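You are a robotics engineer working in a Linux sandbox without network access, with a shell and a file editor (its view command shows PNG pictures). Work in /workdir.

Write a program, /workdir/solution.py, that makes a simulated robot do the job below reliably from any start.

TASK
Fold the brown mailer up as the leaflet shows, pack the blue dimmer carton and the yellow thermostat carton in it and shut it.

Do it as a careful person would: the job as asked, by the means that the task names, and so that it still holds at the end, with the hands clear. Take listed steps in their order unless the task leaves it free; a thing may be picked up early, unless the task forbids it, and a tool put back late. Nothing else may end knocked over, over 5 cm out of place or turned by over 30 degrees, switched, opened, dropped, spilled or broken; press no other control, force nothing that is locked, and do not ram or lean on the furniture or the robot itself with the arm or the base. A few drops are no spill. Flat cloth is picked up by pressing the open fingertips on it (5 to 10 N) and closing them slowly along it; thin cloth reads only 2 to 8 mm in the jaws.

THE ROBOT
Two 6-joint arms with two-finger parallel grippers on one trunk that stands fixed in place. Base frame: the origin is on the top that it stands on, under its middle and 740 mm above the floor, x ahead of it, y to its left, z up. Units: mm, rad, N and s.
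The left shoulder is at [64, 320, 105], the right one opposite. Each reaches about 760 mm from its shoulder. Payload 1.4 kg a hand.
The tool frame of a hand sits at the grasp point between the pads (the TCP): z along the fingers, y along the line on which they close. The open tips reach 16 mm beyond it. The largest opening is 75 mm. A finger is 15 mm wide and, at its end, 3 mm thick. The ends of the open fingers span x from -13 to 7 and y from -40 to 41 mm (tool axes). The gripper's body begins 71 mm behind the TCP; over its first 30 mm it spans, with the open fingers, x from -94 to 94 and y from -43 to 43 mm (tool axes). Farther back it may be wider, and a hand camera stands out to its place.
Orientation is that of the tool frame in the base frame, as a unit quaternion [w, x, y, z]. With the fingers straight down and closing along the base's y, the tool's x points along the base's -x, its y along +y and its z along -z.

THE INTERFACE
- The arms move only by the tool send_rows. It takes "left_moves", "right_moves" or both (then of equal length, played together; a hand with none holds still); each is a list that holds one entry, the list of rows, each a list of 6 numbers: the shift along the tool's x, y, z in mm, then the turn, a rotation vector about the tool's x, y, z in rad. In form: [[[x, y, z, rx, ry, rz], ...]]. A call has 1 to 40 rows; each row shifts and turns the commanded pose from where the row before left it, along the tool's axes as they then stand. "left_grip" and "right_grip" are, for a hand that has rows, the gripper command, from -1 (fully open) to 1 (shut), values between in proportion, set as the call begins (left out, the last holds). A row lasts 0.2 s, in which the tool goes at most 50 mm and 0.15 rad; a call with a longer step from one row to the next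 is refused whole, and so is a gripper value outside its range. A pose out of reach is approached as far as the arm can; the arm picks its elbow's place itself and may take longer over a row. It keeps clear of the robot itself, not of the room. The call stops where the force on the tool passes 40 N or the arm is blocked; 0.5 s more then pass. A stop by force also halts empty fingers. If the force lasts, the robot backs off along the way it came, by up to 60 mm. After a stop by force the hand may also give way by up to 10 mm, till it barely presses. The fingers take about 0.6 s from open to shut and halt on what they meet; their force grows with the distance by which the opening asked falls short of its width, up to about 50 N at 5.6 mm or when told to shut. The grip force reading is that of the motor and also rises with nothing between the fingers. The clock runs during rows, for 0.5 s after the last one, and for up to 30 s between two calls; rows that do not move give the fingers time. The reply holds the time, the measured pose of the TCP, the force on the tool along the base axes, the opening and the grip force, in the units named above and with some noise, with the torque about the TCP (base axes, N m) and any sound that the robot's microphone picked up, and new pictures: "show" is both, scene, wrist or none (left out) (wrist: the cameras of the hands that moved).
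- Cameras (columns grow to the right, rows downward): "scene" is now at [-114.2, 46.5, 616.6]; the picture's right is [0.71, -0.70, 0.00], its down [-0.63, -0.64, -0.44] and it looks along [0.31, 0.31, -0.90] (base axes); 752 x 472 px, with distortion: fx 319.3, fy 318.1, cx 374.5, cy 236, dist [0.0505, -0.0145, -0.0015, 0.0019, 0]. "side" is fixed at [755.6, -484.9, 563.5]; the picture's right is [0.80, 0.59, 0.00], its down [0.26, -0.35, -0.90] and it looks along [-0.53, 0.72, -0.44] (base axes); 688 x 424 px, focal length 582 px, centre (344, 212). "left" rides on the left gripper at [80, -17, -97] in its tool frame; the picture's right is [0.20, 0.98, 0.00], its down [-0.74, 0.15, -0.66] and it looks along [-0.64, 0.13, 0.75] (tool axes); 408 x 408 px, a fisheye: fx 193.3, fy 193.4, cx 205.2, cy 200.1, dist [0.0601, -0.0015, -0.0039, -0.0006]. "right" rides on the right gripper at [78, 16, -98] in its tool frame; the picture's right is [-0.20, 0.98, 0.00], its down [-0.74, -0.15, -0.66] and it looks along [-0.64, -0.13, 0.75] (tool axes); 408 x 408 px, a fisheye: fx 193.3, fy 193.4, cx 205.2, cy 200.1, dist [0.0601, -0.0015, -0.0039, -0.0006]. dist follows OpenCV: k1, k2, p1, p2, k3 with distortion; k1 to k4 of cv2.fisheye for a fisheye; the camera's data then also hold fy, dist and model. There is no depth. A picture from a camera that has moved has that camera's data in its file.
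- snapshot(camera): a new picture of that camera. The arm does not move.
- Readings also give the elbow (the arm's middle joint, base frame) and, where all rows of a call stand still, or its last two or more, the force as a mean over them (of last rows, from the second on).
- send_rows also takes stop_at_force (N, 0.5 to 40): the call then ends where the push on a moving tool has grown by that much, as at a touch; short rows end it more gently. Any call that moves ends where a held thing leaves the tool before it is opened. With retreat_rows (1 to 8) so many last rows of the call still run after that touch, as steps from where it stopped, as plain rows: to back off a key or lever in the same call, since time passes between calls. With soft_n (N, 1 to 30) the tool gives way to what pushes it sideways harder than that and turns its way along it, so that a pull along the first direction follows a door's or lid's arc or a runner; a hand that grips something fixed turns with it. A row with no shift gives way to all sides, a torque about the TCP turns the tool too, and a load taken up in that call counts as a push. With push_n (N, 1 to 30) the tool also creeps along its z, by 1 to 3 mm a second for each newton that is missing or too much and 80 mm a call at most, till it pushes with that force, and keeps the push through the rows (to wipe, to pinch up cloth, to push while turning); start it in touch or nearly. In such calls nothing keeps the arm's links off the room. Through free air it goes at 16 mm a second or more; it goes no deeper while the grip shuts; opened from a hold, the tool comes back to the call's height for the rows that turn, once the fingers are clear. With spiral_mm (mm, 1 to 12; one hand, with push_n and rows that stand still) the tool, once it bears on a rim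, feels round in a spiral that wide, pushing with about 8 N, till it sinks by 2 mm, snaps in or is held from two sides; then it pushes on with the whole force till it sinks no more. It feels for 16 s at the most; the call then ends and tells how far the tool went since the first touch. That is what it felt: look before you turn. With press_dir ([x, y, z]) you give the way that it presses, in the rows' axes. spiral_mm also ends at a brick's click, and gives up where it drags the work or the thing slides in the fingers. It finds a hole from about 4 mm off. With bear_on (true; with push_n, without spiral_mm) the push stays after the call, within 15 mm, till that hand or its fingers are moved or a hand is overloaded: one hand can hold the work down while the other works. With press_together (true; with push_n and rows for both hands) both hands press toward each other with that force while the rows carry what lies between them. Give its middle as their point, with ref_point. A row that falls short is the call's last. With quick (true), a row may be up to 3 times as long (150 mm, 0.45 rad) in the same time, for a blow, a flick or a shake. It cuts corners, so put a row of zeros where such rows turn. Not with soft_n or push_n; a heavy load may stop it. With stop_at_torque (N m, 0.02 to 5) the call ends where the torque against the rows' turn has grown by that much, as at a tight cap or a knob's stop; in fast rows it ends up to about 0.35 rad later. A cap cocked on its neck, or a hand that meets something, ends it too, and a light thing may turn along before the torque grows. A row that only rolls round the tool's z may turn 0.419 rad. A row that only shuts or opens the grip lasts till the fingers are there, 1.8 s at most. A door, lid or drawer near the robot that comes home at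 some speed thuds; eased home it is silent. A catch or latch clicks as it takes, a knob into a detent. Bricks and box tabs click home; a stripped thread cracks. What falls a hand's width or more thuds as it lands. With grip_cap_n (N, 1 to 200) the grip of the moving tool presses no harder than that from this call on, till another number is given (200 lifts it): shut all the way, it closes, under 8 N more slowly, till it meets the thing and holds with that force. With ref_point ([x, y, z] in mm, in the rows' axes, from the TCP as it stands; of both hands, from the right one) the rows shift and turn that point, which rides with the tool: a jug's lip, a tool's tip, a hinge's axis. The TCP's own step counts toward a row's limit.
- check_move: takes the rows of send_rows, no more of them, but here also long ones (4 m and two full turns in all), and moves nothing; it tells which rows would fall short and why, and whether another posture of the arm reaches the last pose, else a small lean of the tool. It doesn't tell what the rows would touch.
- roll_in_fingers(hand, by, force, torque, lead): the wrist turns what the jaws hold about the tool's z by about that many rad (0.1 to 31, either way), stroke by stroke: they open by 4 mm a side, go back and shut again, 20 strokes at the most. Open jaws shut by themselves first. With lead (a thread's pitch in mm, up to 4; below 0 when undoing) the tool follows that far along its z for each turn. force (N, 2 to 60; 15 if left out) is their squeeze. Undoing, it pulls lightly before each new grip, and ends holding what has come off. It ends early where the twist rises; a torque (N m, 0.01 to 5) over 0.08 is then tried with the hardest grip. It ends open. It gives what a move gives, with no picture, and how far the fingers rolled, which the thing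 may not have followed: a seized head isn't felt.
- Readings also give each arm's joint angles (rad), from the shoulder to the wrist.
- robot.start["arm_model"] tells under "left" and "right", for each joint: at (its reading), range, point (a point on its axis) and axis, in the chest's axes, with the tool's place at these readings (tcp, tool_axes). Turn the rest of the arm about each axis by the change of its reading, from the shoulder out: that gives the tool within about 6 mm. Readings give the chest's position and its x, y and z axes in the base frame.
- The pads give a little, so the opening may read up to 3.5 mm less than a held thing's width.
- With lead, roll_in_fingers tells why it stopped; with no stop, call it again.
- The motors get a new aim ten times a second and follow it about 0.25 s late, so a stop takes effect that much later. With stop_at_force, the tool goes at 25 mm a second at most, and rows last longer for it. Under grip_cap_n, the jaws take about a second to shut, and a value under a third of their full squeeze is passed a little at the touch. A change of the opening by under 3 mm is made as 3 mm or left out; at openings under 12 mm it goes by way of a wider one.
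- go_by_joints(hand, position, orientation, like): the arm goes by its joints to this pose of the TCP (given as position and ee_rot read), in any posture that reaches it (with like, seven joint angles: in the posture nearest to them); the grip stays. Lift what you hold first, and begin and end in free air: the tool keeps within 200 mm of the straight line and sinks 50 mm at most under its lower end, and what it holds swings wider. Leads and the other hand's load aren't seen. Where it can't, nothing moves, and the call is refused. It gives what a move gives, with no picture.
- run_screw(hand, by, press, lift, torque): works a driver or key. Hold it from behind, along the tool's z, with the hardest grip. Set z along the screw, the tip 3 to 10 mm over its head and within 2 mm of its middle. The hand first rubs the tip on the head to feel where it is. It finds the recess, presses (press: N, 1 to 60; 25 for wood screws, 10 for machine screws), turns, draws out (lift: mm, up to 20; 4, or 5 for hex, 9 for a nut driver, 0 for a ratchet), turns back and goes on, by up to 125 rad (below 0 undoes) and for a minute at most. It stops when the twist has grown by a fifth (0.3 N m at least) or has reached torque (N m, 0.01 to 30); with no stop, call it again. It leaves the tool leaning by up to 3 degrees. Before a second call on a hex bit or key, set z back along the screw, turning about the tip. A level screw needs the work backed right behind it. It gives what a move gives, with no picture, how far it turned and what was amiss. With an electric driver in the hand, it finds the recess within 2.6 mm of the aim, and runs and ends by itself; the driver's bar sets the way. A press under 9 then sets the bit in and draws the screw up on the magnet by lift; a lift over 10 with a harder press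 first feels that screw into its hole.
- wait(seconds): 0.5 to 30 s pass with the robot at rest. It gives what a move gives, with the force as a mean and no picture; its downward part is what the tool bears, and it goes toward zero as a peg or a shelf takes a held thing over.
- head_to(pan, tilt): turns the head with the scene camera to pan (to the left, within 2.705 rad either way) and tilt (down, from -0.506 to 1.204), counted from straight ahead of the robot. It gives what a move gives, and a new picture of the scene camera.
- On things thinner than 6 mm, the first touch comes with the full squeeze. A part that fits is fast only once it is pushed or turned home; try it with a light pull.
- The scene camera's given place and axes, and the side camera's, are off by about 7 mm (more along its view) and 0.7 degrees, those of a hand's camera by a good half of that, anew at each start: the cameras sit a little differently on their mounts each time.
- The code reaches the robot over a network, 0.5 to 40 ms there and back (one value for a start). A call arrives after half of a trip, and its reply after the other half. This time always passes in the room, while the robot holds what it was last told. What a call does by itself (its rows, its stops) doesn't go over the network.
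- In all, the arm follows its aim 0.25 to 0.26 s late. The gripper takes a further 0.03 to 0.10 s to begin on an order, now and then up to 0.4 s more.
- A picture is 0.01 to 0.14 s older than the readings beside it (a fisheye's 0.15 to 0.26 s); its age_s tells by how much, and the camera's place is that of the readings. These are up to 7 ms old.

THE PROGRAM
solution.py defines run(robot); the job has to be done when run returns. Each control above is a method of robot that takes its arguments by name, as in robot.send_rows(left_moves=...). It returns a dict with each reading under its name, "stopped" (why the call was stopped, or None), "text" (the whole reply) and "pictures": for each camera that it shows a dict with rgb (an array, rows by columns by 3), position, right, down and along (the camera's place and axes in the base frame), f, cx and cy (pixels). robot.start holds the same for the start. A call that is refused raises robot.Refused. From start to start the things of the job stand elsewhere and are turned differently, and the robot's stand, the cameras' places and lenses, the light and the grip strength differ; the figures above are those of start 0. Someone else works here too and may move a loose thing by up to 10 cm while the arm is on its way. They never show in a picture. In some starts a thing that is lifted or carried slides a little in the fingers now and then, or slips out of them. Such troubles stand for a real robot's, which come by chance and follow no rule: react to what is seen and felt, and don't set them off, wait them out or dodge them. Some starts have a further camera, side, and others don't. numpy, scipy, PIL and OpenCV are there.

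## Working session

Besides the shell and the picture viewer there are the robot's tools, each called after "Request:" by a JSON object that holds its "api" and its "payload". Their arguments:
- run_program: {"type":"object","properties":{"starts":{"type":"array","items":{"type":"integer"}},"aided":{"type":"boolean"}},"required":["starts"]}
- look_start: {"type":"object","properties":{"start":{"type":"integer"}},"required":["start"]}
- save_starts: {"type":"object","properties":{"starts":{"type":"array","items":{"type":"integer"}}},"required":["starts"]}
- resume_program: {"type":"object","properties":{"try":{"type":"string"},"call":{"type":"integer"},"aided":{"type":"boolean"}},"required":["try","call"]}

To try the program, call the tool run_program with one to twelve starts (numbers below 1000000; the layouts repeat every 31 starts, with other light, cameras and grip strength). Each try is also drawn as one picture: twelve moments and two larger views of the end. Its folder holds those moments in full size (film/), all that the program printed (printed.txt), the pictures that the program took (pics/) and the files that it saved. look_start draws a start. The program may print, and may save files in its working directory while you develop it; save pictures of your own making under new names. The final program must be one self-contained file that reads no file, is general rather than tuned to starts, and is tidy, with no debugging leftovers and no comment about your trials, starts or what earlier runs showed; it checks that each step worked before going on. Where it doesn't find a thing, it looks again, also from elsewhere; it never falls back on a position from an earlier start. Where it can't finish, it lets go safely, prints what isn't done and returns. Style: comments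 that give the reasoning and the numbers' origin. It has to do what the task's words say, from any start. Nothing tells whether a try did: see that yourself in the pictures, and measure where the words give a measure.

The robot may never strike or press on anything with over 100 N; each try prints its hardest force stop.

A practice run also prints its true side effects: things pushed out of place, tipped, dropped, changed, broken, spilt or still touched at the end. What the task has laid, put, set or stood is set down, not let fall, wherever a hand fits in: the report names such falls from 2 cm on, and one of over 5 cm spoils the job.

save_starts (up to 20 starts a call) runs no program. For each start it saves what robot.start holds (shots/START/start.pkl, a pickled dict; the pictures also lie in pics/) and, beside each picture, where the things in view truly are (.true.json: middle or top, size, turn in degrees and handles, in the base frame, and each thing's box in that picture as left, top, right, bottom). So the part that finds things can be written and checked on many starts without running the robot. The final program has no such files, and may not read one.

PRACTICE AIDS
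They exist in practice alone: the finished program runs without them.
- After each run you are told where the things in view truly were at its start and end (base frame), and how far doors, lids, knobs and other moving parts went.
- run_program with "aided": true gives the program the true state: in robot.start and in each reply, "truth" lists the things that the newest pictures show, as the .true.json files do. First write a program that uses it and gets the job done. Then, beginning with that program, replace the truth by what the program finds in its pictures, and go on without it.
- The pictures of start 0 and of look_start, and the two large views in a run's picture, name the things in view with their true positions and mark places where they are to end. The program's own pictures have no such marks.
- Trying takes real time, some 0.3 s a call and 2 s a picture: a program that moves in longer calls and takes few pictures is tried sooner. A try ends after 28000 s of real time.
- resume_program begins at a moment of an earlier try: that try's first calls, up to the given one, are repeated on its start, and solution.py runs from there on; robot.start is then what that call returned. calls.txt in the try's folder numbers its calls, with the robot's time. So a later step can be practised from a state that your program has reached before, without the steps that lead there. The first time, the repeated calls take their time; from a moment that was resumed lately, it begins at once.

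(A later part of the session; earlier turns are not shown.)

```bash
cd /workdir; python3 tmp/lg.py 088_start3 296 400 | cut -c1-150 | grep -v "^[0-9]* t[0-9]* *\(head\)* *| *$" | head -75
```

```text
296 t736 head | M=290,-60,-91 liw=17 lwt=45 lfe=84 low=8 lbe=84 fw=88 rfe=85 llw=-1 bw=84 riw=22 rwt=67 l=1 tf=-1 row=8 rbe=82 rlw=1  
297 t746  | l -210,-11,52 e-2,0,3 F-1,0,1 w40 |   
298 t749  | r 99,10,91 e0,-1,1 F3,2,4 w48 |   
300 t751  | r 98,10,49 e-1,0,-1 F0,0,1 w48 |   
301 t752  | r 95,11,23 e-1,0,-0 F2,0,1 w48 |   
302 t754  | r 92,11,20 e0,0,-2 F2,-1,-1 w21 |   
303 t757  | r 92,11,12 e-2,2,10 F1,-2,9 w3 g21 | M=292,-58,-91 fw=89 rfe=89 bw=86 rbe=90  
304 t758  | r 90,10,11 e-5,5,13 F2,-3,10 w3 g22 | M=296,-57,-91 fw=90 rfe=90 bw=87  
305 t760  | l -170,-16,24 e-3,1,1 F-3,7,-1 w40 | liw=21 lwt=59 low=17  
306 t763  | l -71,-7,86 e4,2,16 F-2,0,5 w40 | r 86,10,10 e-2,7,12 F1,-3,10 w3 g22 | M=293,-64,-88 liw=14 lwt=71 lfe=90 low=89 lbe=89 fw=91 rfe=95 rbe=
307 t765  | l -66,-5,80 e17,13,37 F-5,-2,8 w46 | lwt=98 lbe=90 llw=1  
308 t767  | l -63,-3,77 e9,23,38 F-8,-2,11 w49 | r 84,9,10 e1,8,12 F2,-3,9 w3 g23 | M=301,-69,-92 liw=15 llw=25 rbe=95  
309 t768  | l -65,-4,72 e6,21,45 F-6,-2,17 w38 | M=302,-70,-93 liw=18 lwt=100 low=90 llw=10 rbe=96  
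310 t770  | l -69,-4,67 e28,29,60 F-3,-2,22 w30 | liw=19 rbe=95  
311 t771  | l -72,-4,65 e29,30,65 F-5,-4,24 w26 | liw=20  
312 t772  | l -72,-2,69 e27,24,55 F2,-1,21 w26 |   
313 t774  | l -84,-4,67 e15,22,53 F-2,-2,21 w0 | liw=22 rfe=94  
315 t778  | l -63,-6,17 e29,19,25 F3,1,7 w0 | r 88,8,10 e-1,9,11 F2,-2,7 w3 g21 | M=303,-63,-92 liw=56 lwt=99 rfe=90 bw=88 rbe=91  
316 t779  | l -47,-7,23 e28,15,11 F5,1,-1 w30 | r 94,11,10 e-12,9,11 F-1,-1,5 w3 g22 | M=301,-46,-92 liw=57 lwt=98 low=89 lbe=89 rfe=87 rwt=66 rbe=87 
317 t780  | l -67,-24,86 e4,-2,1 F-5,-3,-4 w30 | r 96,10,10 e-15,8,11 F-1,-2,6 w3 g22 | M=301,-41,-92 tilt4 liw=35 lwt=74 lfe=88 low=64 lbe=87 rfe=85 
318 t781  | l -69,-23,83 e2,0,5 F2,1,3 w0 | M=301,-42,-92 tilt3 liw=38 lwt=78 low=53 lbe=86  
319 t784  | l -72,-24,71 e25,20,43 F-1,-2,17 w0 | M=301,-46,-92 liw=54 lwt=63 low=55 lbe=88 rfe=89 rbe=89  
320 t786  | l -75,-23,92 e0,-1,2 F0,-1,-1 w0 | r 93,11,10 e-13,9,11 F-1,-1,5 w3 g22 | M=301,-46,-92 tilt2 liw=35 lwt=70 low=53 lbe=86 rfe=88 rbe=88  
321 t788  | r 90,4,11 e-2,0,-3 F-1,-1,-3 w40 | M=299,-63,-93 liw=31 lwt=64 low=50 lbe=85 rfe=85 row=6 rbe=82  
322 t789  | r 94,4,88 e-1,-1,-2 F1,0,-2 w40 |   
323 t794  | M=297,-64,-92 liw=30 l=0  
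324 t797  | lwt=59  
326 t806  | l -208,-13,53 e-1,0,4 F-1,-2,2 w40 | low=52  
327 t810  | r 101,10,87 e2,-2,-3 F1,-1,-0 w48 |   
329 t812  | r 98,12,50 e-1,0,0 F0,0,1 w48 |   
330 t813  | r 98,12,21 e1,0,-1 F-1,0,2 w48 |   
331 t815  | r 91,11,21 e0,0,-2 F2,-1,-1 w20 |   
332 t818  | r 92,11,10 e-1,1,8 F0,-1,9 w3 g9 | M=298,-62,-92 low=51 fw=92 rfe=89 bw=90 rbe=89  
333 t819  | r 92,9,10 e-1,0,11 F2,-2,12 w2 g58 | M=299,-62,-92  
334 t821  | l -167,-15,27 e0,-1,4 F-1,-2,1 w40 | lbe=86  
335 t824  | l -88,-13,70 e-17,9,-1 F-7,-2,2 w40 | r 91,8,10 e1,2,11 F3,-1,12 w2 g58 | M=305,-66,-94 lwt=58 lfe=89 low=80 lbe=89 llw=12  
336 t826  | l -77,-24,57 e0,6,13 F-4,-1,3 w46 | M=304,-66,-94 liw=33 lwt=67 low=85  
337 t828  | l -72,-23,45 e-9,0,6 F-5,-2,2 w47 | liw=50 lwt=71 low=86 fw=91 bw=89  
338 t829  | l -76,-23,36 e-12,-4,9 F-5,-2,3 w38 | M=304,-67,-93 liw=58 lwt=81 low=87 rbe=90  
339 t831  | l -80,-21,16 e10,5,9 F0,0,1 w31 | M=303,-67,-93 liw=77 lwt=82 lfe=90 low=89 rfe=90  
340 t832  | l -84,-21,8 e9,6,8 F-3,-3,0 w26 | liw=83 lwt=84 lbe=90  
341 t833  | l -83,-18,15 e8,0,1 F6,2,-1 w26 | liw=80  
342 t835  | l -90,-19,15 e2,-2,1 F2,1,1 w8 g58 | r 89,10,10 e1,5,11 F1,-2,10 w2 g58 | M=303,-67,-92 liw=111 lwt=69 low=90 rfe=91 bw=90 rbe=91  
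343 t836  | l -90,-19,15 e2,-2,1 F2,2,0 w9 g10 |   
344 t839  | l -90,-18,12 e2,-1,20 F1,-1,9 w9 g5 | liw=110 lwt=70  
345 t840  | l -90,-18,15 e2,-1,3 F-1,-2,-2 w30 | liw=98 lwt=71 low=89  
346 t841  | l -91,-18,83 e1,-1,-2 F-3,-3,-4 w30 | liw=74 lwt=70 lfe=89 low=87 lbe=89 llw=10  
347 t842  | l -91,-17,81 e1,0,3 F0,0,1 w0 | liw=73  
348 t846  | l -93,-17,70 e21,22,44 F0,0,18 w0 | liw=52 lwt=81  
349 t848  | l -93,-18,91 e-1,0,1 F1,1,-1 w0 | liw=55 lwt=78  
350 t849  | r 81,4,11 e-1,-2,-3 F-2,1,-2 w40 | M=301,-78,-91 lwt=59 lfe=88 low=52 lbe=86 rfe=85 rbe=82  
351 t851  | r 85,4,87 e0,-1,-3 F0,0,-1 w40 | l=-2  
355 t871  | l -46,-53,95 e-2,3,3 F-2,-1,-1 w50 |   
357 t873  | l -45,-53,41 e-1,1,5 F4,3,3 w50 |   
358 t875  | l -43,-57,41 e0,1,5 F2,1,2 w2 g58 | M=304,-78,-92 lfe=85 fw=88 bw=89  
359 t877  | l -45,-58,40 e1,1,1 F2,3,1 w2 g58 | M=353,-2,-91 low=51  
360 t878  | l -48,-59,38 e-2,-1,2 F1,1,1 w40 |   
361 t880  | l -48,-60,91 e-2,1,-1 F0,0,-1 w40 |   
364 t892  | l -211,-12,51 e-3,-2,2 F0,-2,-1 w40 |   
365 t896  | r 98,7,92 e-1,-2,2 F1,-2,-1 w48 |   
367 t899  | r 97,9,51 e-2,-1,1 F0,1,1 w48 |   
368 t900  | r 96,10,21 e-2,0,0 F-1,0,2 w48 |   
369 t902  | r 93,9,19 e0,-1,-3 F2,-1,-1 w20 |   
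370 t904  | r 92,11,8 e-1,1,7 F0,-2,7 w3 g8 | M=355,-2,-92 lfe=87 low=50 fw=90 rfe=88 bw=91 rbe=89 rlw=0  
371 t906  | r 91,10,8 e-2,1,11 F0,0,9 w2 g58 |   
372 t908  | l -171,-14,27 e-2,2,4 F-3,2,-4 w40 | lbe=88  
373 t911  | l -89,-23,69 e-15,7,1 F-6,1,0 w40 | r 90,9,8 e2,5,10 F2,-1,7 w2 g58 | M=365,-7,-95 tilt2 lfe=89 low=78 lbe=89 fw=91 llw=26  
374 t913  | l -86,-42,51 e-7,5,8 F-4,-5,1 w46 | r 90,8,8 e5,6,10 F3,0,7 w2 g58 | M=370,-11,-97 liw=60 lwt=57 low=74 llw=80  
375 t914  | l -77,-40,45 e-9,0,7 F-4,-4,2 w48 | liw=76 lwt=49 low=81 llw=128  
376 t916  | l -77,-39,33 e-9,-2,7 F-5,-3,1 w38 | lwt=66 low=87  
377 t918  | l -89,-38,18 e3,6,11 F-2,-3,2 w31 | M=369,-11,-96 liw=88 lwt=78 lfe=90 low=89 lbe=90 rbe=88  
378 t919  | l -88,-37,13 e6,8,14 F-2,-2,3 w26 | liw=90 lwt=79  
379 t920  | l -90,-36,14 e5,-1,-0 F2,0,-3 w26 |   
380 t922  | l -92,-35,14 e2,-4,-0 F2,1,0 w8 g58 | r 90,7,8 e2,9,10 F2,1,6 w2 g58 | M=369,-8,-94 liw=112 lwt=68 low=90  
381 t923  | l -92,-34,14 e2,-4,-0 F1,-1,0 w9 g9 | M=368,-8,-94  
```

```bash
cd /workdir; python3 tmp/lg.py 088_start11 289 350 | cut -c1-170 | grep -v "^[0-9]* t[0-9]* *\(head\)* *| *$" | head -55
```

```text
289 t690 head | M=295,2,-89 rfe=88 fw=92 row=9 rwt=58 lfe=84 riw=25 low=6 rbe=82 bw=87 lwt=49 liw=21 lbe=79 llw=1 tf=-1  
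290 t698  | r 207,-16,51 e1,0,2 F1,-1,1 w40 |   
291 t702  | l -102,3,92 e-2,-2,2 F1,0,1 w48 |   
293 t704  | l -101,3,51 e-1,-2,1 F0,0,0 w48 |   
294 t705  | l -98,5,22 e-1,-2,1 F-1,1,2 w48 |   
295 t707  | l -93,4,20 e-2,-3,-2 F-3,-1,-0 w21 |   
296 t710  | l -91,5,12 e2,0,11 F1,0,9 w3 g8 | M=299,1,-88 lfe=88 bw=88 lbe=89  
297 t711  | l -91,5,12 e2,0,15 F-1,-2,12 w2 g52 |   
298 t713  | r 167,-23,23 e0,0,-0 F3,2,0 w40 | row=12 rwt=75 riw=30  
299 t716  | l -86,4,12 e-10,6,14 F-5,0,11 w2 g51 | r 93,-23,81 e7,5,12 F9,-3,10 w40 | M=305,18,-88 rfe=89 row=68 rwt=98 lfe=93 riw=8 rbe=87 lbe=92  
300 t718  | r 87,-23,76 e-4,13,31 F10,-4,15 w46 | rwt=100 riw=5 lbe=93  
301 t720  | r 82,-23,71 e4,7,31 F9,-4,18 w49 | M=305,19,-88 rwt=106 riw=-4  
302 t721  | r 87,-23,66 e8,4,38 F9,-5,23 w38 | rwt=109 riw=-8  
303 t723  | r 91,-24,63 e-11,12,54 F7,-6,29 w32 g5 | rwt=100 riw=5  
304 t724  | r 92,-23,62 e-13,13,61 F8,-6,33 w28 g7 | rwt=93 riw=14  
305 t725  | r 93,-22,64 e-12,6,50 F2,-4,28 w27 g7 | rwt=94 riw=13  
306 t726  | r 98,-21,69 e-7,7,55 F2,-4,28 w15 | row=63 rwt=92 lfe=92 riw=18 lbe=92  stopped in row 1 (right hand): the force on the to
307 t727 go_b | l -86,6,13 e0,0,-0 F-2,0,1 w2 g52 | r 98,-21,69 e0,0,0 F0,-2,-1 w15 |   
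309 t729  | r 105,-22,69 e8,-1,0 F0,0,1 w35 | rwt=90 riw=19 rbe=89  
310 t731  | r 105,-37,128 e4,2,-3 F0,1,-1 w35 | rwt=64 riw=11  
311 t732 go_b | M=305,18,-88  
313 t734  | l -88,6,13 e0,0,0 F1,1,0 w22 | lfe=86 lbe=82  
314 t736  | l -88,-21,69 e-1,1,-2 F-1,0,-1 w22 | row=37 lbe=79  
315 t740  | rbe=83  
318 t752  | r 208,-17,49 e1,0,-0 F1,0,1 w40 |   
319 t756  | l -100,4,92 e0,-1,2 F-1,0,1 w48 |   
321 t758  | l -100,4,51 e0,-1,1 F3,0,1 w48 |   
322 t760  | l -97,6,23 e1,0,2 F0,0,1 w48 |   
323 t762  | l -94,4,20 e-2,-1,-1 F-4,-3,-2 w21 |   
324 t764  | l -90,6,13 e3,2,12 F0,-1,9 w3 g8 | M=307,18,-88 rfe=88 row=35 lfe=89 lbe=90  
325 t765  | l -90,5,12 e3,2,16 F-1,-2,12 w2 g51 | M=308,18,-88  
326 t767  | r 169,-19,24 e1,1,1 F0,0,4 w40 |   
327 t771  | r 80,-21,64 e10,-2,-5 F5,-1,2 w40 | rfe=90 row=90 rwt=65 rbe=90  
328 t772  | r 75,-22,57 e-1,6,12 F5,-3,4 w46 | rwt=68 riw=25  
329 t774  | r 70,-20,45 e7,2,6 F5,-1,4 w48 | M=308,19,-88 fw=91 rwt=71 lfe=90 riw=46  
330 t776  | r 75,-18,30 e11,-1,3 F4,-2,3 w36 | M=307,20,-89 rwt=82 lfe=91 riw=62 lbe=91  
331 t778  | r 81,-20,13 e-9,5,5 F2,-2,1 w30 | rwt=98  
332 t779  | r 80,-21,12 e-11,5,12 F3,-2,5 w28 g12 | M=308,20,-89 row=89 riw=63  
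333 t780  | r 82,-19,14 e-9,-2,-0 F-2,2,-0 w27 g8 | rwt=96 riw=65  
334 t782  | l -88,6,12 e1,5,16 F-1,-2,10 w2 g51 | r 90,-20,14 e-2,-3,0 F0,0,-0 w9 g51 | M=308,21,-89 row=90 rwt=74 riw=106 lwt=48  
335 t784  | r 90,-20,14 e-2,-3,0 F-2,2,0 w9 g9 |   
336 t786  | r 90,-19,10 e-2,-2,18 F0,0,12 w9 g9 | rwt=79 riw=102  
337 t787  | r 92,-19,13 e0,-2,1 F2,-2,-1 w30 | rwt=80 riw=100  
338 t788  | r 91,-17,83 e-1,0,-2 F1,-1,-3 w30 | riw=99  
339 t790  | r 91,-18,78 e-1,-1,0 F-2,2,1 w0 |   
340 t793  | r 92,-19,69 e-20,23,39 F1,-1,19 w0 | rwt=81 riw=98 click, click 
341 t795  | r 91,-18,89 e-1,-1,-1 F0,0,-1 w0 | rwt=82  
342 t796  | l -96,-1,11 e-2,-1,-3 F0,-2,-3 w40 | lfe=84 lbe=79  
343 t798  | l -98,0,88 e-2,-1,-2 F0,0,-1 w40 |   
347 t814  | l -48,-57,93 e-1,2,1 F0,1,1 w50 |   
349 t817  | l -48,-59,38 e0,0,2 F3,4,3 w50 |   
350 t818  | l -48,-59,38 e-1,-1,1 F0,0,1 w2 g51 |   
```

```bash
cd /workdir; wc -l src/*.py dev/*.py; cat src/g_side.py
```

```text
   253 src/a_geom.py
   102 src/b2_model.py
   190 src/b3_see.py
   122 src/b4_room.py
   119 src/b_flat.py
   305 src/c_arm.py
    80 src/d_cal.py
    66 src/e_drag.py
   306 src/f_fold.py
   165 src/g_side.py
    44 src/h_pack.py
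   142 src/i_lid.py
   406 src/j_job.py
    18 dev/arm.py
    36 dev/cal0.py
    25 dev/cam.py
    15 dev/coll.py
    84 dev/common.py
    14 dev/e1.py
    27 dev/e2.py
    64 dev/fit0.py
    47 dev/full.py
    54 dev/h0.py
   175 dev/h1.py
    48 dev/harness.py
    24 dev/kin.py
    28 dev/mkres.py
    20 dev/sheet.py
    31 dev/x1.py
    31 dev/x10.py
     9 dev/x11.py
    41 dev/x2.py
     4 dev/x3.py
    20 dev/x3b.py
     4 dev/x4.py
    28 dev/x5.py
    37 dev/x6.py
    17 dev/x7.py
    10 dev/x8.py
    21 dev/x9.py
  3232 total


# ------------------------------------------------------------------ the double side walls

ASTRIDE = (0, None, -90, 15)                                    # a finger on either side of a side wall


@contextmanager
def floor_held(holder):
    """A hand bears on the floor meanwhile. It leans away, since two upright hands need 175 mm between them."""
    point, leaning = vec(-25, -10, 4), (20, 0, -90, 15)
    holder.reach(point + vec(-10, 0, 85), leaning)
    holder.bear(point, leaning, -25 * UP)
    yield
    holder.go((point, leaning), (point + vec(-10, 0, 85), leaning))


@contextmanager
def walls_drawn(holder):
    """A hand holds both long walls upright meanwhile. At rest they may stand 10 degrees open, and then the ears' corners
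    are too high for the side wall to close over. Both far ears fit in one grip, and stroked down they pull the walls in."""
    across = (0, None, -90, 27)
    holder.reach(vec(-99, 4, 90), across, 48)
    lag = holder.follow((vec(-99, 4, 50), across), (vec(-96, 4, 22), across), step=15)
    holder.go((vec(-91, 4, 22) + lag, across), opening=0, rest=6, grip_cap_n=6)
    holder.body.note('gripped ears')
    holder.go((vec(-91, 4, 2) + lag, across), step=3, rest=2)
    holder.go((vec(-91, 4, -2) + lag, across), opening=0, rest=4, grip_cap_n=200)
    holder.body.note('drawn')
    yield
    holder.go((vec(-95, 4, 14), across), opening=40, rest=2)
    holder.go((vec(-98, 4, 90), across))


@contextmanager
def wall_held(holder):
    """A hand grips the finished side wall meanwhile, and bears down on it."""
    point, across = vec(-90, -12, 35), (0, None, -90, 32)
    holder.reach(point + 55 * UP, across, 40)
    holder.go((point, across), step=15, rest=0)
    holder.grip(point, across, 'side wall')
    holder.go((point, across, -10 * UP))
    yield
    holder.go((point, across), opening=30, rest=2)
    holder.go((point + 55 * UP, across))


def fold_ears(body, mailer, side):
    """Sweep both ears of one side round past square, so far that they stay within reach of the outer wall."""
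    def swept(end, angle, attitude, radius=44, behind=5, force=0):
        # Half way up and near the free end: lower, the fingertip wedges under the ear; higher, it tips the wall.
        ray, ahead = vec(cosd(angle), -end * sind(angle), 0), vec(-sind(angle), -end * cosd(angle), 0)
        return vec(90, end * 65, 35) + radius * ray - behind * ahead, attitude, force * ahead

    # The finger always leans 35 degrees or more away from the ear. Pressing the walls has left the ears bent back.
    angles = (0, 25, 50, 75, 100, 125, 148)
    front = [(tilt, toward, -90, 0) for tilt, toward in ((48, 125), (49, 135), (50, 150), (50, 167), (48, 178), (47, 178), (47, 178))]
    back = [(50, 180, -90, 0), (50, 179, -91, 0), (49, 170, -98, 0), (48, 157, -106, 0), (46, 143, -114, 0), (44, 128, -115, 0), (44, 118, -115, 0)]
    hand = hand_at(body, mailer, side)
    hand.reach(vec(175, -40, 65), front[1])
    with floor_held(hand.partner()):
        for end, name, attitudes in zip((-1, 1), side_creases(side), (front, back)):
            if mailer.angles[name] < 70:
                first = min(mailer.angles[name], 0)
                hand.go((vec(178, 50 * end, 50), attitudes[0]), swept(end, first, attitudes[0], 80, 22),
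                        swept(end, first, attitudes[0], 44, 22), step=20, rest=0)
                # A finger that lags is drawn toward the crease, where it has less leverage and lags still more.
                hand.follow(*(swept(end, a, attitude, force=3) for a, attitude in zip(angles, attitudes)), step=10)
                body.wait(2)
                hand.go(swept(end, 105, attitudes[4]), (vec(125, 8 * end, 52), attitudes[3]), (vec(175, 10, 60), back[0]), step=18, rest=0)
                mailer.angles[name] = 82


def right_walls(body, mailer, side):
    """Push the front and back walls upright again: a crease sticks anywhere within 18 degrees short of its rest."""
    hand, low, ahead = hand_at(body, mailer, side), (50, 180, -90, 0), (40, 130, -90, 0)
    hand.reach(vec(165, 135, 105), low)
    with floor_held(hand.partner()):
        hand.go((vec(112, 135, 105), low), rest=0)
        hand.go((vec(112, 62, 108), low), step=12)
        body.note('back')
        hand.go((vec(112, 110, 105), low), (vec(170, 110, 105), low), (vec(160, -70, 105), ahead), (vec(85, -110, 60), ahead),
                (vec(75, -100, 48), ahead), rest=0)
        hand.go((vec(75, -60, 50), ahead, vec(0, 2, 0)), step=10)
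        body.note('front')
        hand.go((vec(80, -95, 52), ahead), (vec(130, -110, 85), ahead), rest=0)
    mailer.angles.update(back=86, front=86)


def crease_side(body, mailer, side):
    """Break the first of the two creases at the top of a side wall. Its spring, and that of the second crease if that is
    left unbroken, is what later drives the tabs into their slots. So the inner wall is gripped right up to it, and bent up."""
    outer, inner, upright = Crease((93.3, -12), (1, 0)), Crease((161, -12), (1, 0)), (4, 180, -90, 3)

    def gripped(lift, angle, beyond=0):
        return outer.at(lift, 63) + outer.ray(angle) * beyond, (90 - angle, 180, -90, 8)

    hand, low = hand_at(body, mailer, side), gripped(0, 38)[1]
    hand.reach(inner.at(0, 85) + 45 * UP, upright)
    with floor_held(hand.partner()):
        prise(hand, inner, 62, upright, 52, 11, 3)
        hand.go(*((inner.at(0, radius) + z * UP, low) for radius, z in ((86, 28), (78, 9), (46, 9))), step=10, rest=0, opening=50)
        hand.go((inner.at(12, 37), low), *((outer.at(lift, radius), low) for lift, radius in ((14, 92), (24, 75), (32, 68))), step=14)
        hand.go(gripped(36, 38), opening=20, step=10)
        hand.grip(*gripped(38, 38), 'inner wall')
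        hand.go(gripped(38, 65), gripped(30, 95), gripped(5, 116), step=10, rest=SET)
        body.note('twisted')
        hand.go(gripped(25, 85), step=12, rest=0)
        hand.go(gripped(25, 80, 20), opening=35, rest=2)
        hand.go(gripped(25, 75, 85))
        if body.variant(side):
            slant = (45, 180, -90, 8)
            hand.go((vec(215, -12, 85), slant), (vec(195, -12, 52), slant), opening=0, rest=0)
            hand.go(*((vec(x, -12, z), slant, vec(-push, 0, -down)) for x, z, push, down in ((160, 44, 2, 0), (140, 36, 2, 3), (128, 28, 1, 4))),
                    step=8, rest=20)
            body.note('pushed over')
            hand.go((vec(145, -12, 45), slant), (vec(200, -12, 65), slant), step=15)
    mailer.angles.update(zip(side_creases(side)[2:], (15, 45, 25)))


def roll_over(hand):
    """The upper finger pushes the side wall up by the foot of the inner wall; the lower one then keeps it upright, and
    the upper one rolls the inner wall down over the ears."""
    slant = (45, 180, -90, 12)
    hand.go((vec(202, -15, 12), slant), (vec(184, -15, 9), slant), step=12, rest=0)
    hand.go(*((vec(x, -15, z), slant, vec(-push, 0, 0)) for x, z, push in ((166, 30, 1), (146, 41, 2), (125, 45, 3), (104, 48, 3), (96, 46, 4))), step=10)
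    hand.body.note('up')
    for opening, x, z, tilt, push, down in ((46, 96, 44, 30, 3, 5), (48, 95, 38, 14, 3, 4), (38, 95, 26, 8, 3, 3), (31, 96, 18, 3, 0, 5), (26, 96, 13, 0, 0, 6)):
        hand.go((vec(x, -15, z), (tilt, 180, -90, 15), vec(-push, 0, -down)), opening=opening, step=8, rest=2)


def latch(hand):
    """Get the inner wall's two tabs into their slots. They drag on the floor and have to lift the wall by 3 mm, against the
    fingers' friction; only a hard pinch at the very foot does that. A light one, stroked down, then draws them in."""
    def at(z):
        return vec(90, -15, z), ASTRIDE

    for _ in range(3):
        hand.go(at(14), step=15, rest=0)
        hand.go(at(14), opening=0, rest=5)
        if hand.arm.opening < 12:                     # three layers of card read 9
            break
        hand.go(at(4), opening=hand.arm.opening + 8, rest=2)
    hand.go(at(14), opening=0, rest=3, grip_cap_n=7)
    hand.go(at(-8), step=3, rest=2)
    hand.go(at(12), opening=30, rest=2, grip_cap_n=200)
    hand.go(at(85), rest=0)
    hand.go(at(78), opening=0, rest=2)
    hand.go(at(66), (*at(66), -18 * UP), step=5, rest=2)
    hand.go(at(66), at(90), step=15)


def roll_side(body, mailer, side):
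    """Roll a side wall over and latch it. It is fast when its tabs click, or when it has stood by itself and is pressed again."""
    outer, top, inner = side_creases(side)[2:]
    hand, clicks = hand_at(body, mailer, side), body.clicks
    standing = mailer.angles[outer] > 78 and mailer.angles[top] + mailer.angles[inner] > 140
    hand.reach(*((vec(86, -15, 90), ASTRIDE, 50) if standing else (vec(222, -15, 35), (45, 180, -90, 12), 40)))
    with (wall_held if mailer.locked else walls_drawn)(hand.partner()):
        if not standing:
            roll_over(hand)
        latch(hand)
    mailer.angles.update({outer: 90, top: 80, inner: 100})
    if standing or body.clicks > clicks or body.rehearses:
        mailer.lock(side)
```

```bash
cd /workdir; cat src/f_fold.py
```

```text
# ------------------------------------------------------------------ folding

SET = 25      # rows: held for 5 s, a crease comes to rest at 0.6 of the angle that it was bent to


class Rehearsal:
    """Stands in for the Body, moves nothing, and notes the worst strain of a step. That is 0 if it can be done as written,
    and 1 if a hand has to lean by 12 degrees, or if hand or card all but touch something or leave the table."""

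    rehearses = True

    def __init__(self, body, room, obstacles, limit):
        self.arms, self.other, self.room, self.obstacles, self.limit = body.arms, body.other, room, obstacles, limit
        self.strain, self.clicks, self.poses, self.places, self.openings = 0, 0, {}, {}, {}

    def suffer(self, strain):
        self.strain = max(self.strain, strain)
        if strain > self.limit:
            raise Trouble('no room')

    def gaps(self, points):
        return self.obstacles.query(points, distance_upper_bound=70)[0]

    def lay(self, mailer):
        """The mailer lies there, and the hands are away. The finished box is pressed on near its back wall,
        and work on its lid pushes it back by up to 25 mm."""
        cloud, self.places = mailer.cloud(), {}
        self.suffer((45 - self.room.support([placed(mailer.pose, (0, 62, 0)) if len(mailer.locked) == 2 else cloud.mean(0)])) / 40)
        self.suffer(2.2 - self.gaps(cloud).min() / 12)
        self.suffer(.75 - np.linalg.norm(cloud - MAST[0, :3], axis=1).min() / 80)

    def move(self, paths, grip=(), **_):
        self.openings.update(grip)
        paths = {arm: poses if isinstance(poses, list) else [poses] for arm, poses in paths.items()}
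        for poses in zip(*paths.values()):
            for arm, pose in zip(paths, poses):
                if -1 < pose[0][2] < 5:
                    self.suffer((30 - self.room.support([pose[0]])) / 25)
                last, self.poses[arm] = self.poses.get(arm, pose), pose
                if np.linalg.norm(pose[0] - last[0]) > 70:
                    self.suffer(arm.nearest(part_way(last, pose, .5))[1] / (12 * RAD))
                q, lean = arm.nearest(pose)
                self.suffer(lean / (12 * RAD))
                balls = self.places[arm] = arm.balls(q, self.openings.get(arm) or 0)
                self.suffer(1 - (self.gaps(balls[:, :3]) - balls[:, 3]).min() / 20)
            if len(self.places) == 2:
                self.suffer((5 - gap_between(*self.places.values())) / 20)

    def travel(self, arm, pose, opening):
        self.poses[arm] = pose
        self.move({arm: pose}, {arm: opening})

    def touch(self, poses, known=True):
        self.move(poses)

    def wait(self, seconds):
        pass

    def holds(self, arm, least=0):
        return True

    def where(self, arm, expected):
        return expected


class Hand:
    """One hand at the mailer. Steps are written in mailer axes; side = -1 mirrors them in X.
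    A waypoint is (point, attitude) or (point, attitude, force). The point is that of the trailing fingertip.
    An attitude is (tilt, toward, camera, pitch): the first three as for tool(), and by the pitch the
    fingertips swing away from the camera's side. Where toward is None, or the attitude is given as the tool's axes,
    the point lies midway between the fingertips."""

    def __init__(self, body, arm, mailer, side):
        self.body, self.arm, self.mailer, self.side, self.opening = body, arm, mailer, side, 0

    def partner(self):
        return Hand(self.body, self.body.other(self.arm), self.mailer, self.side)

    def axes(self):
        return rot_z(self.mailer.pose[2]) @ np.diag([self.side, 1, 1])

    def pose(self, point, attitude, force=None):
        R = attitude
        if isinstance(attitude, tuple):
            tilt, toward, camera, pitch = attitude
            R = tool(tilt, toward or 0, camera) @ rot([0, -pitch * RAD, 0])
            if toward is not None:
                point = point + R[:, 1] * np.sign(R[:2, 1] @ (cosd(toward), sind(toward))) * self.opening / 2
        pose = placed(self.mailer.pose, [0, 0, 0]) + self.axes() @ point, self.axes() @ R * (1, self.side, 1)
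        return pose if force is None else self.arm.loaded(pose, self.axes() @ force)

    def miss(self, point, attitude):
        """From a waypoint to where the fingertips are, in mailer axes."""
        expected = self.pose(point, attitude)[0]
        return self.axes().T @ (self.body.where(self.arm, expected) - expected)

    def go(self, *waypoints, opening=None, **options):
        if opening is not None:
            self.opening, options['grip'] = opening, {self.arm: opening}
        self.body.move({self.arm: [self.pose(*w) for w in waypoints]}, **options)

    def follow(self, *waypoints, **options):
        """Go through waypoints one at a time, and make up at each for what the fingertips fell short by at the last:
        the creases' forces are known only roughly, and the arm is soft. One that is missed by far is tried once more."""
        lag = np.zeros(3)
        for point, attitude, *force in waypoints:
            for _ in range(2):
                self.go((point + lag, attitude, *force), **options)
                miss = self.miss(point, attitude)
                lag -= .8 * miss
                lag *= min(1, 30 / (np.linalg.norm(lag) + 1e-9))
                if np.linalg.norm(miss) < 9:
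                    break
        return lag

    def reach(self, point, attitude, opening=0):
        self.opening = opening or 0
        self.body.travel(self.arm, self.pose(point, attitude), opening)

    def touch(self, point, attitude, known=True):
        self.body.touch({self.arm: self.pose(point, attitude)}, known)

    def bear(self, point, attitude, force):
        """Set the fingertips on the card from right above and press on it."""
        self.go((point + 8 * UP, attitude), step=15, rest=0)
        self.go((point, attitude), (point, attitude, force), step=7)

    def grip(self, point, attitude, what):
        self.go((point, attitude), opening=0, rest=3)
        if not self.body.holds(self.arm):
            raise Trouble(f'the fingers missed the {what}')


def hand_at(body, mailer, side):
    """The hand that works on one side of the mailer, when its lid is away from the robot."""
    return Hand(body, body.arms[side > 0], mailer, side)


class Crease:
    """A level crease, by one of its points and the way in which its panel lies when flat."""

    def __init__(self, point, away, height=MID):
        self.point, self.away = vec(*point, height), vec(*away, 0)

    def ray(self, angle):
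        return self.away * cosd(angle) + UP * sind(angle)

    def at(self, angle, radius, outside=0):
        """A point of the panel when it is folded to `angle`, or a point so far off its outer side."""
        return self.point + self.ray(angle) * radius - self.ray(angle + 90) * outside

    def push(self, angle, radius, attitude, force=0, down=0):
        """The waypoint of a fingertip that pushes the panel to `angle`."""
        return self.at(angle, radius, 3), attitude, self.ray(angle + 90) * force - down * UP


def prise(hand, crease, length, attitude, angle, push, lift):
    """Lift a flap that lies flat by its bare edge, far enough to leave it standing a little open. No fingertip
    fits under the card, so it is pushed against the edge, thrice as hard as it has to lift, and holds by friction."""
    def edge(a, push, lift, inward=0):
        return crease.at(a, length + 2 - inward, .5), attitude, crease.ray(a + 90) * lift - crease.ray(a) * push

    before = crease.at(0, length + 14, .5)
    for _ in range(4):
        hand.touch(before, attitude)
        # It slides up to the edge while it bears on the table, so that it meets the edge at its very foot.
        hand.go((before, attitude, -4 * UP), edge(0, 4, -4, 8), edge(0, push, -4), step=8)
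        hand.go(*(edge(a, push, lift) for a in np.linspace(0, angle, 4)[1:]), step=14)
        # Had it slipped off, the push would have carried the hand some 4 mm a newton past the edge.
        point, _, force = edge(angle, push, lift)
        ray = point + hand.miss(point, attitude) - crease.point
        held, short = np.linalg.norm(ray) > length - 2 * push, angle * RAD - np.arctan2(ray[2], ray @ crease.away)
        if held and short > 4 * RAD:
            hand.go((point + crease.ray(angle + 90) * min(1.2 * short * length, 22), attitude, force), step=10)
        back = [edge(angle - 8, 0, 0)] if held else [(edge(min(angle + 15, 42), 0, 0)[0], attitude)]
        hand.go(*back, (edge(angle - 8, 0, 0, -20)[0], attitude), (before + 8 * crease.away + 25 * UP, attitude), step=20)
        if held:
            return
    raise Trouble('a flap could not be lifted by its edge')


def take_edge(hand, crease, length, attitude, depth, what):
    """Grip a panel whose edge stands off the table. The wide jaws come down round the edge, which may stand up to 30 degrees
    high. The hand cannot lie flatter than 36 degrees, so one finger then goes under the edge and lifts the panel that far."""
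    hand.opening = 72
    hand.go((crease.at(0, length + 17) + 60 * UP, attitude), rest=0)
    hand.go((crease.at(0, length + 14) + 50 * UP, attitude), (crease.at(0, length + 16) + 9 * UP, attitude), step=12, rest=0, opening=72)
    hand.go((crease.at(0, length - 16) + 9 * UP, attitude), step=10, rest=0, opening=50)
    hand.go(*((crease.at(a, length - 25), attitude) for a in (12, 24, 36)), (crease.at(36, length - depth), attitude), step=16)
    hand.body.note('under')
    hand.grip(crease.at(38, length - depth), attitude, what)


def press_over(wall, toward, pitch, tilts):
    """Waypoints that press a wall on to 155 degrees, from where it springs back to upright. From 140 degrees on its
    ears bear on the side flaps, so that takes 30 N; the push is kept so steep that the mailer does not slide."""
    return [wall.push(a, 50, (tilt, toward, 0, pitch), force, down)
            for tilt, (a, force, down) in zip(tilts, ((135, 5, 4), (146, 12, 5), (155, 24, 4)))]


def lid_side(mailer):
    """The walls are raised with the lid to the robot's right (1) or to its left (-1)."""
    return 1 if np.cos(mailer.pose[2]) < 0 else -1


def raise_back_wall(body, mailer):
    """Stand the back wall up, and leave the front wall a little open."""
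    side = lid_side(mailer)
    front, back = (Hand(body, arm, mailer, side) for arm in body.arms[::side])
    floor, front_wall, back_wall = Crease((-52, 59), (0, -1)), Crease((-52, -59), (0, -1)), Crease((-15, 59), (0, 1))

    # The back wall's crease is broken first, by lifting the floor. A crease is weaker once it has been bent;
    # lifted from the lid's end, the lid's own crease would give and the wall would never rise.
    on_wall, steep, upright = vec(-20, 92, 4), (15, -90, 0, 8), (4, 90, 0, 3)
    tilt, slope = mailer.angles['floor'], mailer.angles['floor'] + mailer.angles['front']

    def gripped(angle, tilt=0, radius=30):
        return floor.at(tilt, 118) + front_wall.ray(angle) * radius, (90 - angle, 90, 0, 8)

    def lower(tilt):
        front.go(*(gripped(40, tilt * u) for u in (.66, .33, 0)), (*gripped(40), -5 * UP), step=12)

    # That leaves the front wall's edge in the air. Gripped and brought down again, it holds the mailer.
    waiting = [(vec(0, 220, 150), (25, -90, 0, 15)), (vec(0, 310, 110), (40, -90, 0, 20))]
    if tilt < 28 and mailer.angles['front'] < 20:
        back.reach(on_wall + 45 * UP, steep)
        front.reach(floor.at(0, 210) + 45 * UP, upright)
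        back.bear(on_wall, steep, vec(0, -5, -26))
        if tilt < 10:
            prise(front, floor, 180.3, upright, 39, 11, 3)
        take_edge(front, floor, 180.3, gripped(38)[1], 32, 'front wall')
        lower(38)
        back.go((on_wall, steep), (on_wall + 60 * UP, steep), *waiting)
    else:                                                              # an earlier try has got that far
        back.reach(*waiting[1])
        front.reach(gripped(slope, tilt, 95)[0], gripped(max(slope, 38))[1], 50)
        if slope < 38:
            take_edge(front, Crease(floor.at(tilt, 118)[:2], (0, -1), floor.at(tilt, 118)[2]), 62.3, gripped(38)[1], 32, 'front wall')
        else:
            front.go((gripped(slope, tilt)[0] - 25 * front_wall.ray(slope + 90), gripped(slope)[1]), step=15)
            front.grip(*gripped(slope, tilt), 'front wall')
        lower(tilt)
    front.go((*gripped(55), vec(0, 8, -20)), step=10)
    body.note('held')

    # The back wall has no free edge: swung up by the tuck, it leaves room under the lid to push the wall itself.
    chain, low = Crease((10, 59), (0, 1)), (52, -90, 0, 14)

    def swung(angle, radius):
        return chain.at(angle, radius), (min(90 - angle, 54), -90, 0, min(14 + angle / 2, 30))

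    if mailer.angles['back'] < 30:
        take_edge(back, chain, 232.5, low, 45, 'tuck')
        back.go(*(swung(a, 187) for a in (50, 65, 80, 95, 80, 65, 50)), step=22, rest=0)
        back.go(swung(48, 186), opening=40, rest=2)
        back.go(swung(46, 265), (vec(10, 305, 110), (48, -90, 0, 25)))
    back.go((vec(5, 295, 50), low), (vec(0, 250, 35), low), (vec(-15, 130, 22), low), (vec(-15, 90, 42), low), back_wall.push(88, 52, low),
            back_wall.push(105, 52, low, 4), opening=0, step=15)
    body.note('pushed')
    front.go((*gripped(35), vec(0, 10, -16)), step=10)                 # ducks under the lid
    back.go(back_wall.push(120, 51, (44, -90, 0, 14), 4, 2), *press_over(back_wall, -90, 14, (36, 30, 26)), step=7, rest=SET)
    body.note('pressed')
    back.go(*(back_wall.push(a, 50, (tilt, -90, 0, 14)) for a, tilt in ((140, 34), (120, 44), (100, 52))),
            (vec(-15, 110, 45), low), (vec(0, 215, 50), low), step=15)
    front.go(gripped(35), step=12, rest=0)
    front.go((front_wall.at(24, 34, 2), gripped(38)[1]), opening=40, rest=1)
    front.go((front_wall.at(28, 85), gripped(38)[1]), (vec(-30, -190, 55), (40, 90, 0, 8)))
    mailer.angles.update(floor=0, back=88, front=24)


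def raise_front_wall(body, mailer):
    """Push the front wall over, from under its raised edge. The holder stands on the floor, before the lid."""
    side = lid_side(mailer)
    hand, holder = (Hand(body, arm, mailer, side) for arm in body.arms[::side])
    wall, low = Crease((-50, -59), (0, -1)), (46, 90, 0, 4)
    on_floor, steep = vec(54, 6, 4), (16, 180, 0, 12)
    hand.reach(wall.at(0, 95) + 35 * UP, low)
    holder.reach(on_floor + vec(10, 0, 70), steep)
    holder.bear(on_floor, steep, vec(0, -3, -25))
    body.note('held')
    hand.go((wall.at(0, 76) + 11 * UP, low), (wall.at(0, 51) + 11 * UP, low), step=10, rest=0)
    # The push is led downward, which keeps the mailer from turning away, and near the edge, which leaves it room to.
    hand.follow(*(wall.push(a, radius, low, force, down) for a, radius, force, down in (
        (40, 52, 3, 0), (60, 53, 5, 1), (80, 54, 5, 2), (100, 54, 5, 2), (120, 55, 5, 2), (137, 55, 6, 1))), step=8)
    hand.go(wall.push(146, 55, (41, 90, 0, 4), 15, 2), wall.push(150, 55, (41, 90, 0, 4), 24, 2), step=8, rest=SET)
    body.note('pressed')
    hand.go(*(wall.push(a, 50, low) for a in (140, 120, 95)), (wall.at(50, 70), low), (wall.at(40, 120), (35, 90, 0, 8)), step=15)
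    holder.go((on_floor, steep), (on_floor + vec(10, 0, 70), steep))
    mailer.angles['front'] = 88


def carry(body, mailer, way, arm, side, x):
    """Take the mailer by its standing front wall and slide it through the poses of a way."""
    hand, wall, angle = Hand(body, arm, mailer, side), Crease((x, -59), (0, -1)), min(mailer.angles['front'], 90)
    attitude = (90 - angle, 90, 0, 15)
    hand.reach(wall.at(angle, 90, 25), attitude, 50)
    hand.go((wall.at(angle, 35, 25), attitude), step=15, rest=0)
    hand.grip(wall.at(angle, 35), attitude, 'front wall')
    path = []
    for mailer.pose in way:
        path.append(hand.pose(wall.at(angle, 35) + 2 * UP, attitude))
    body.move({hand.arm: path}, step=15)
    hand.go((wall.at(angle, 34, 20), attitude), opening=40, rest=2)
    hand.go((wall.at(angle, 90, 20), attitude))
```

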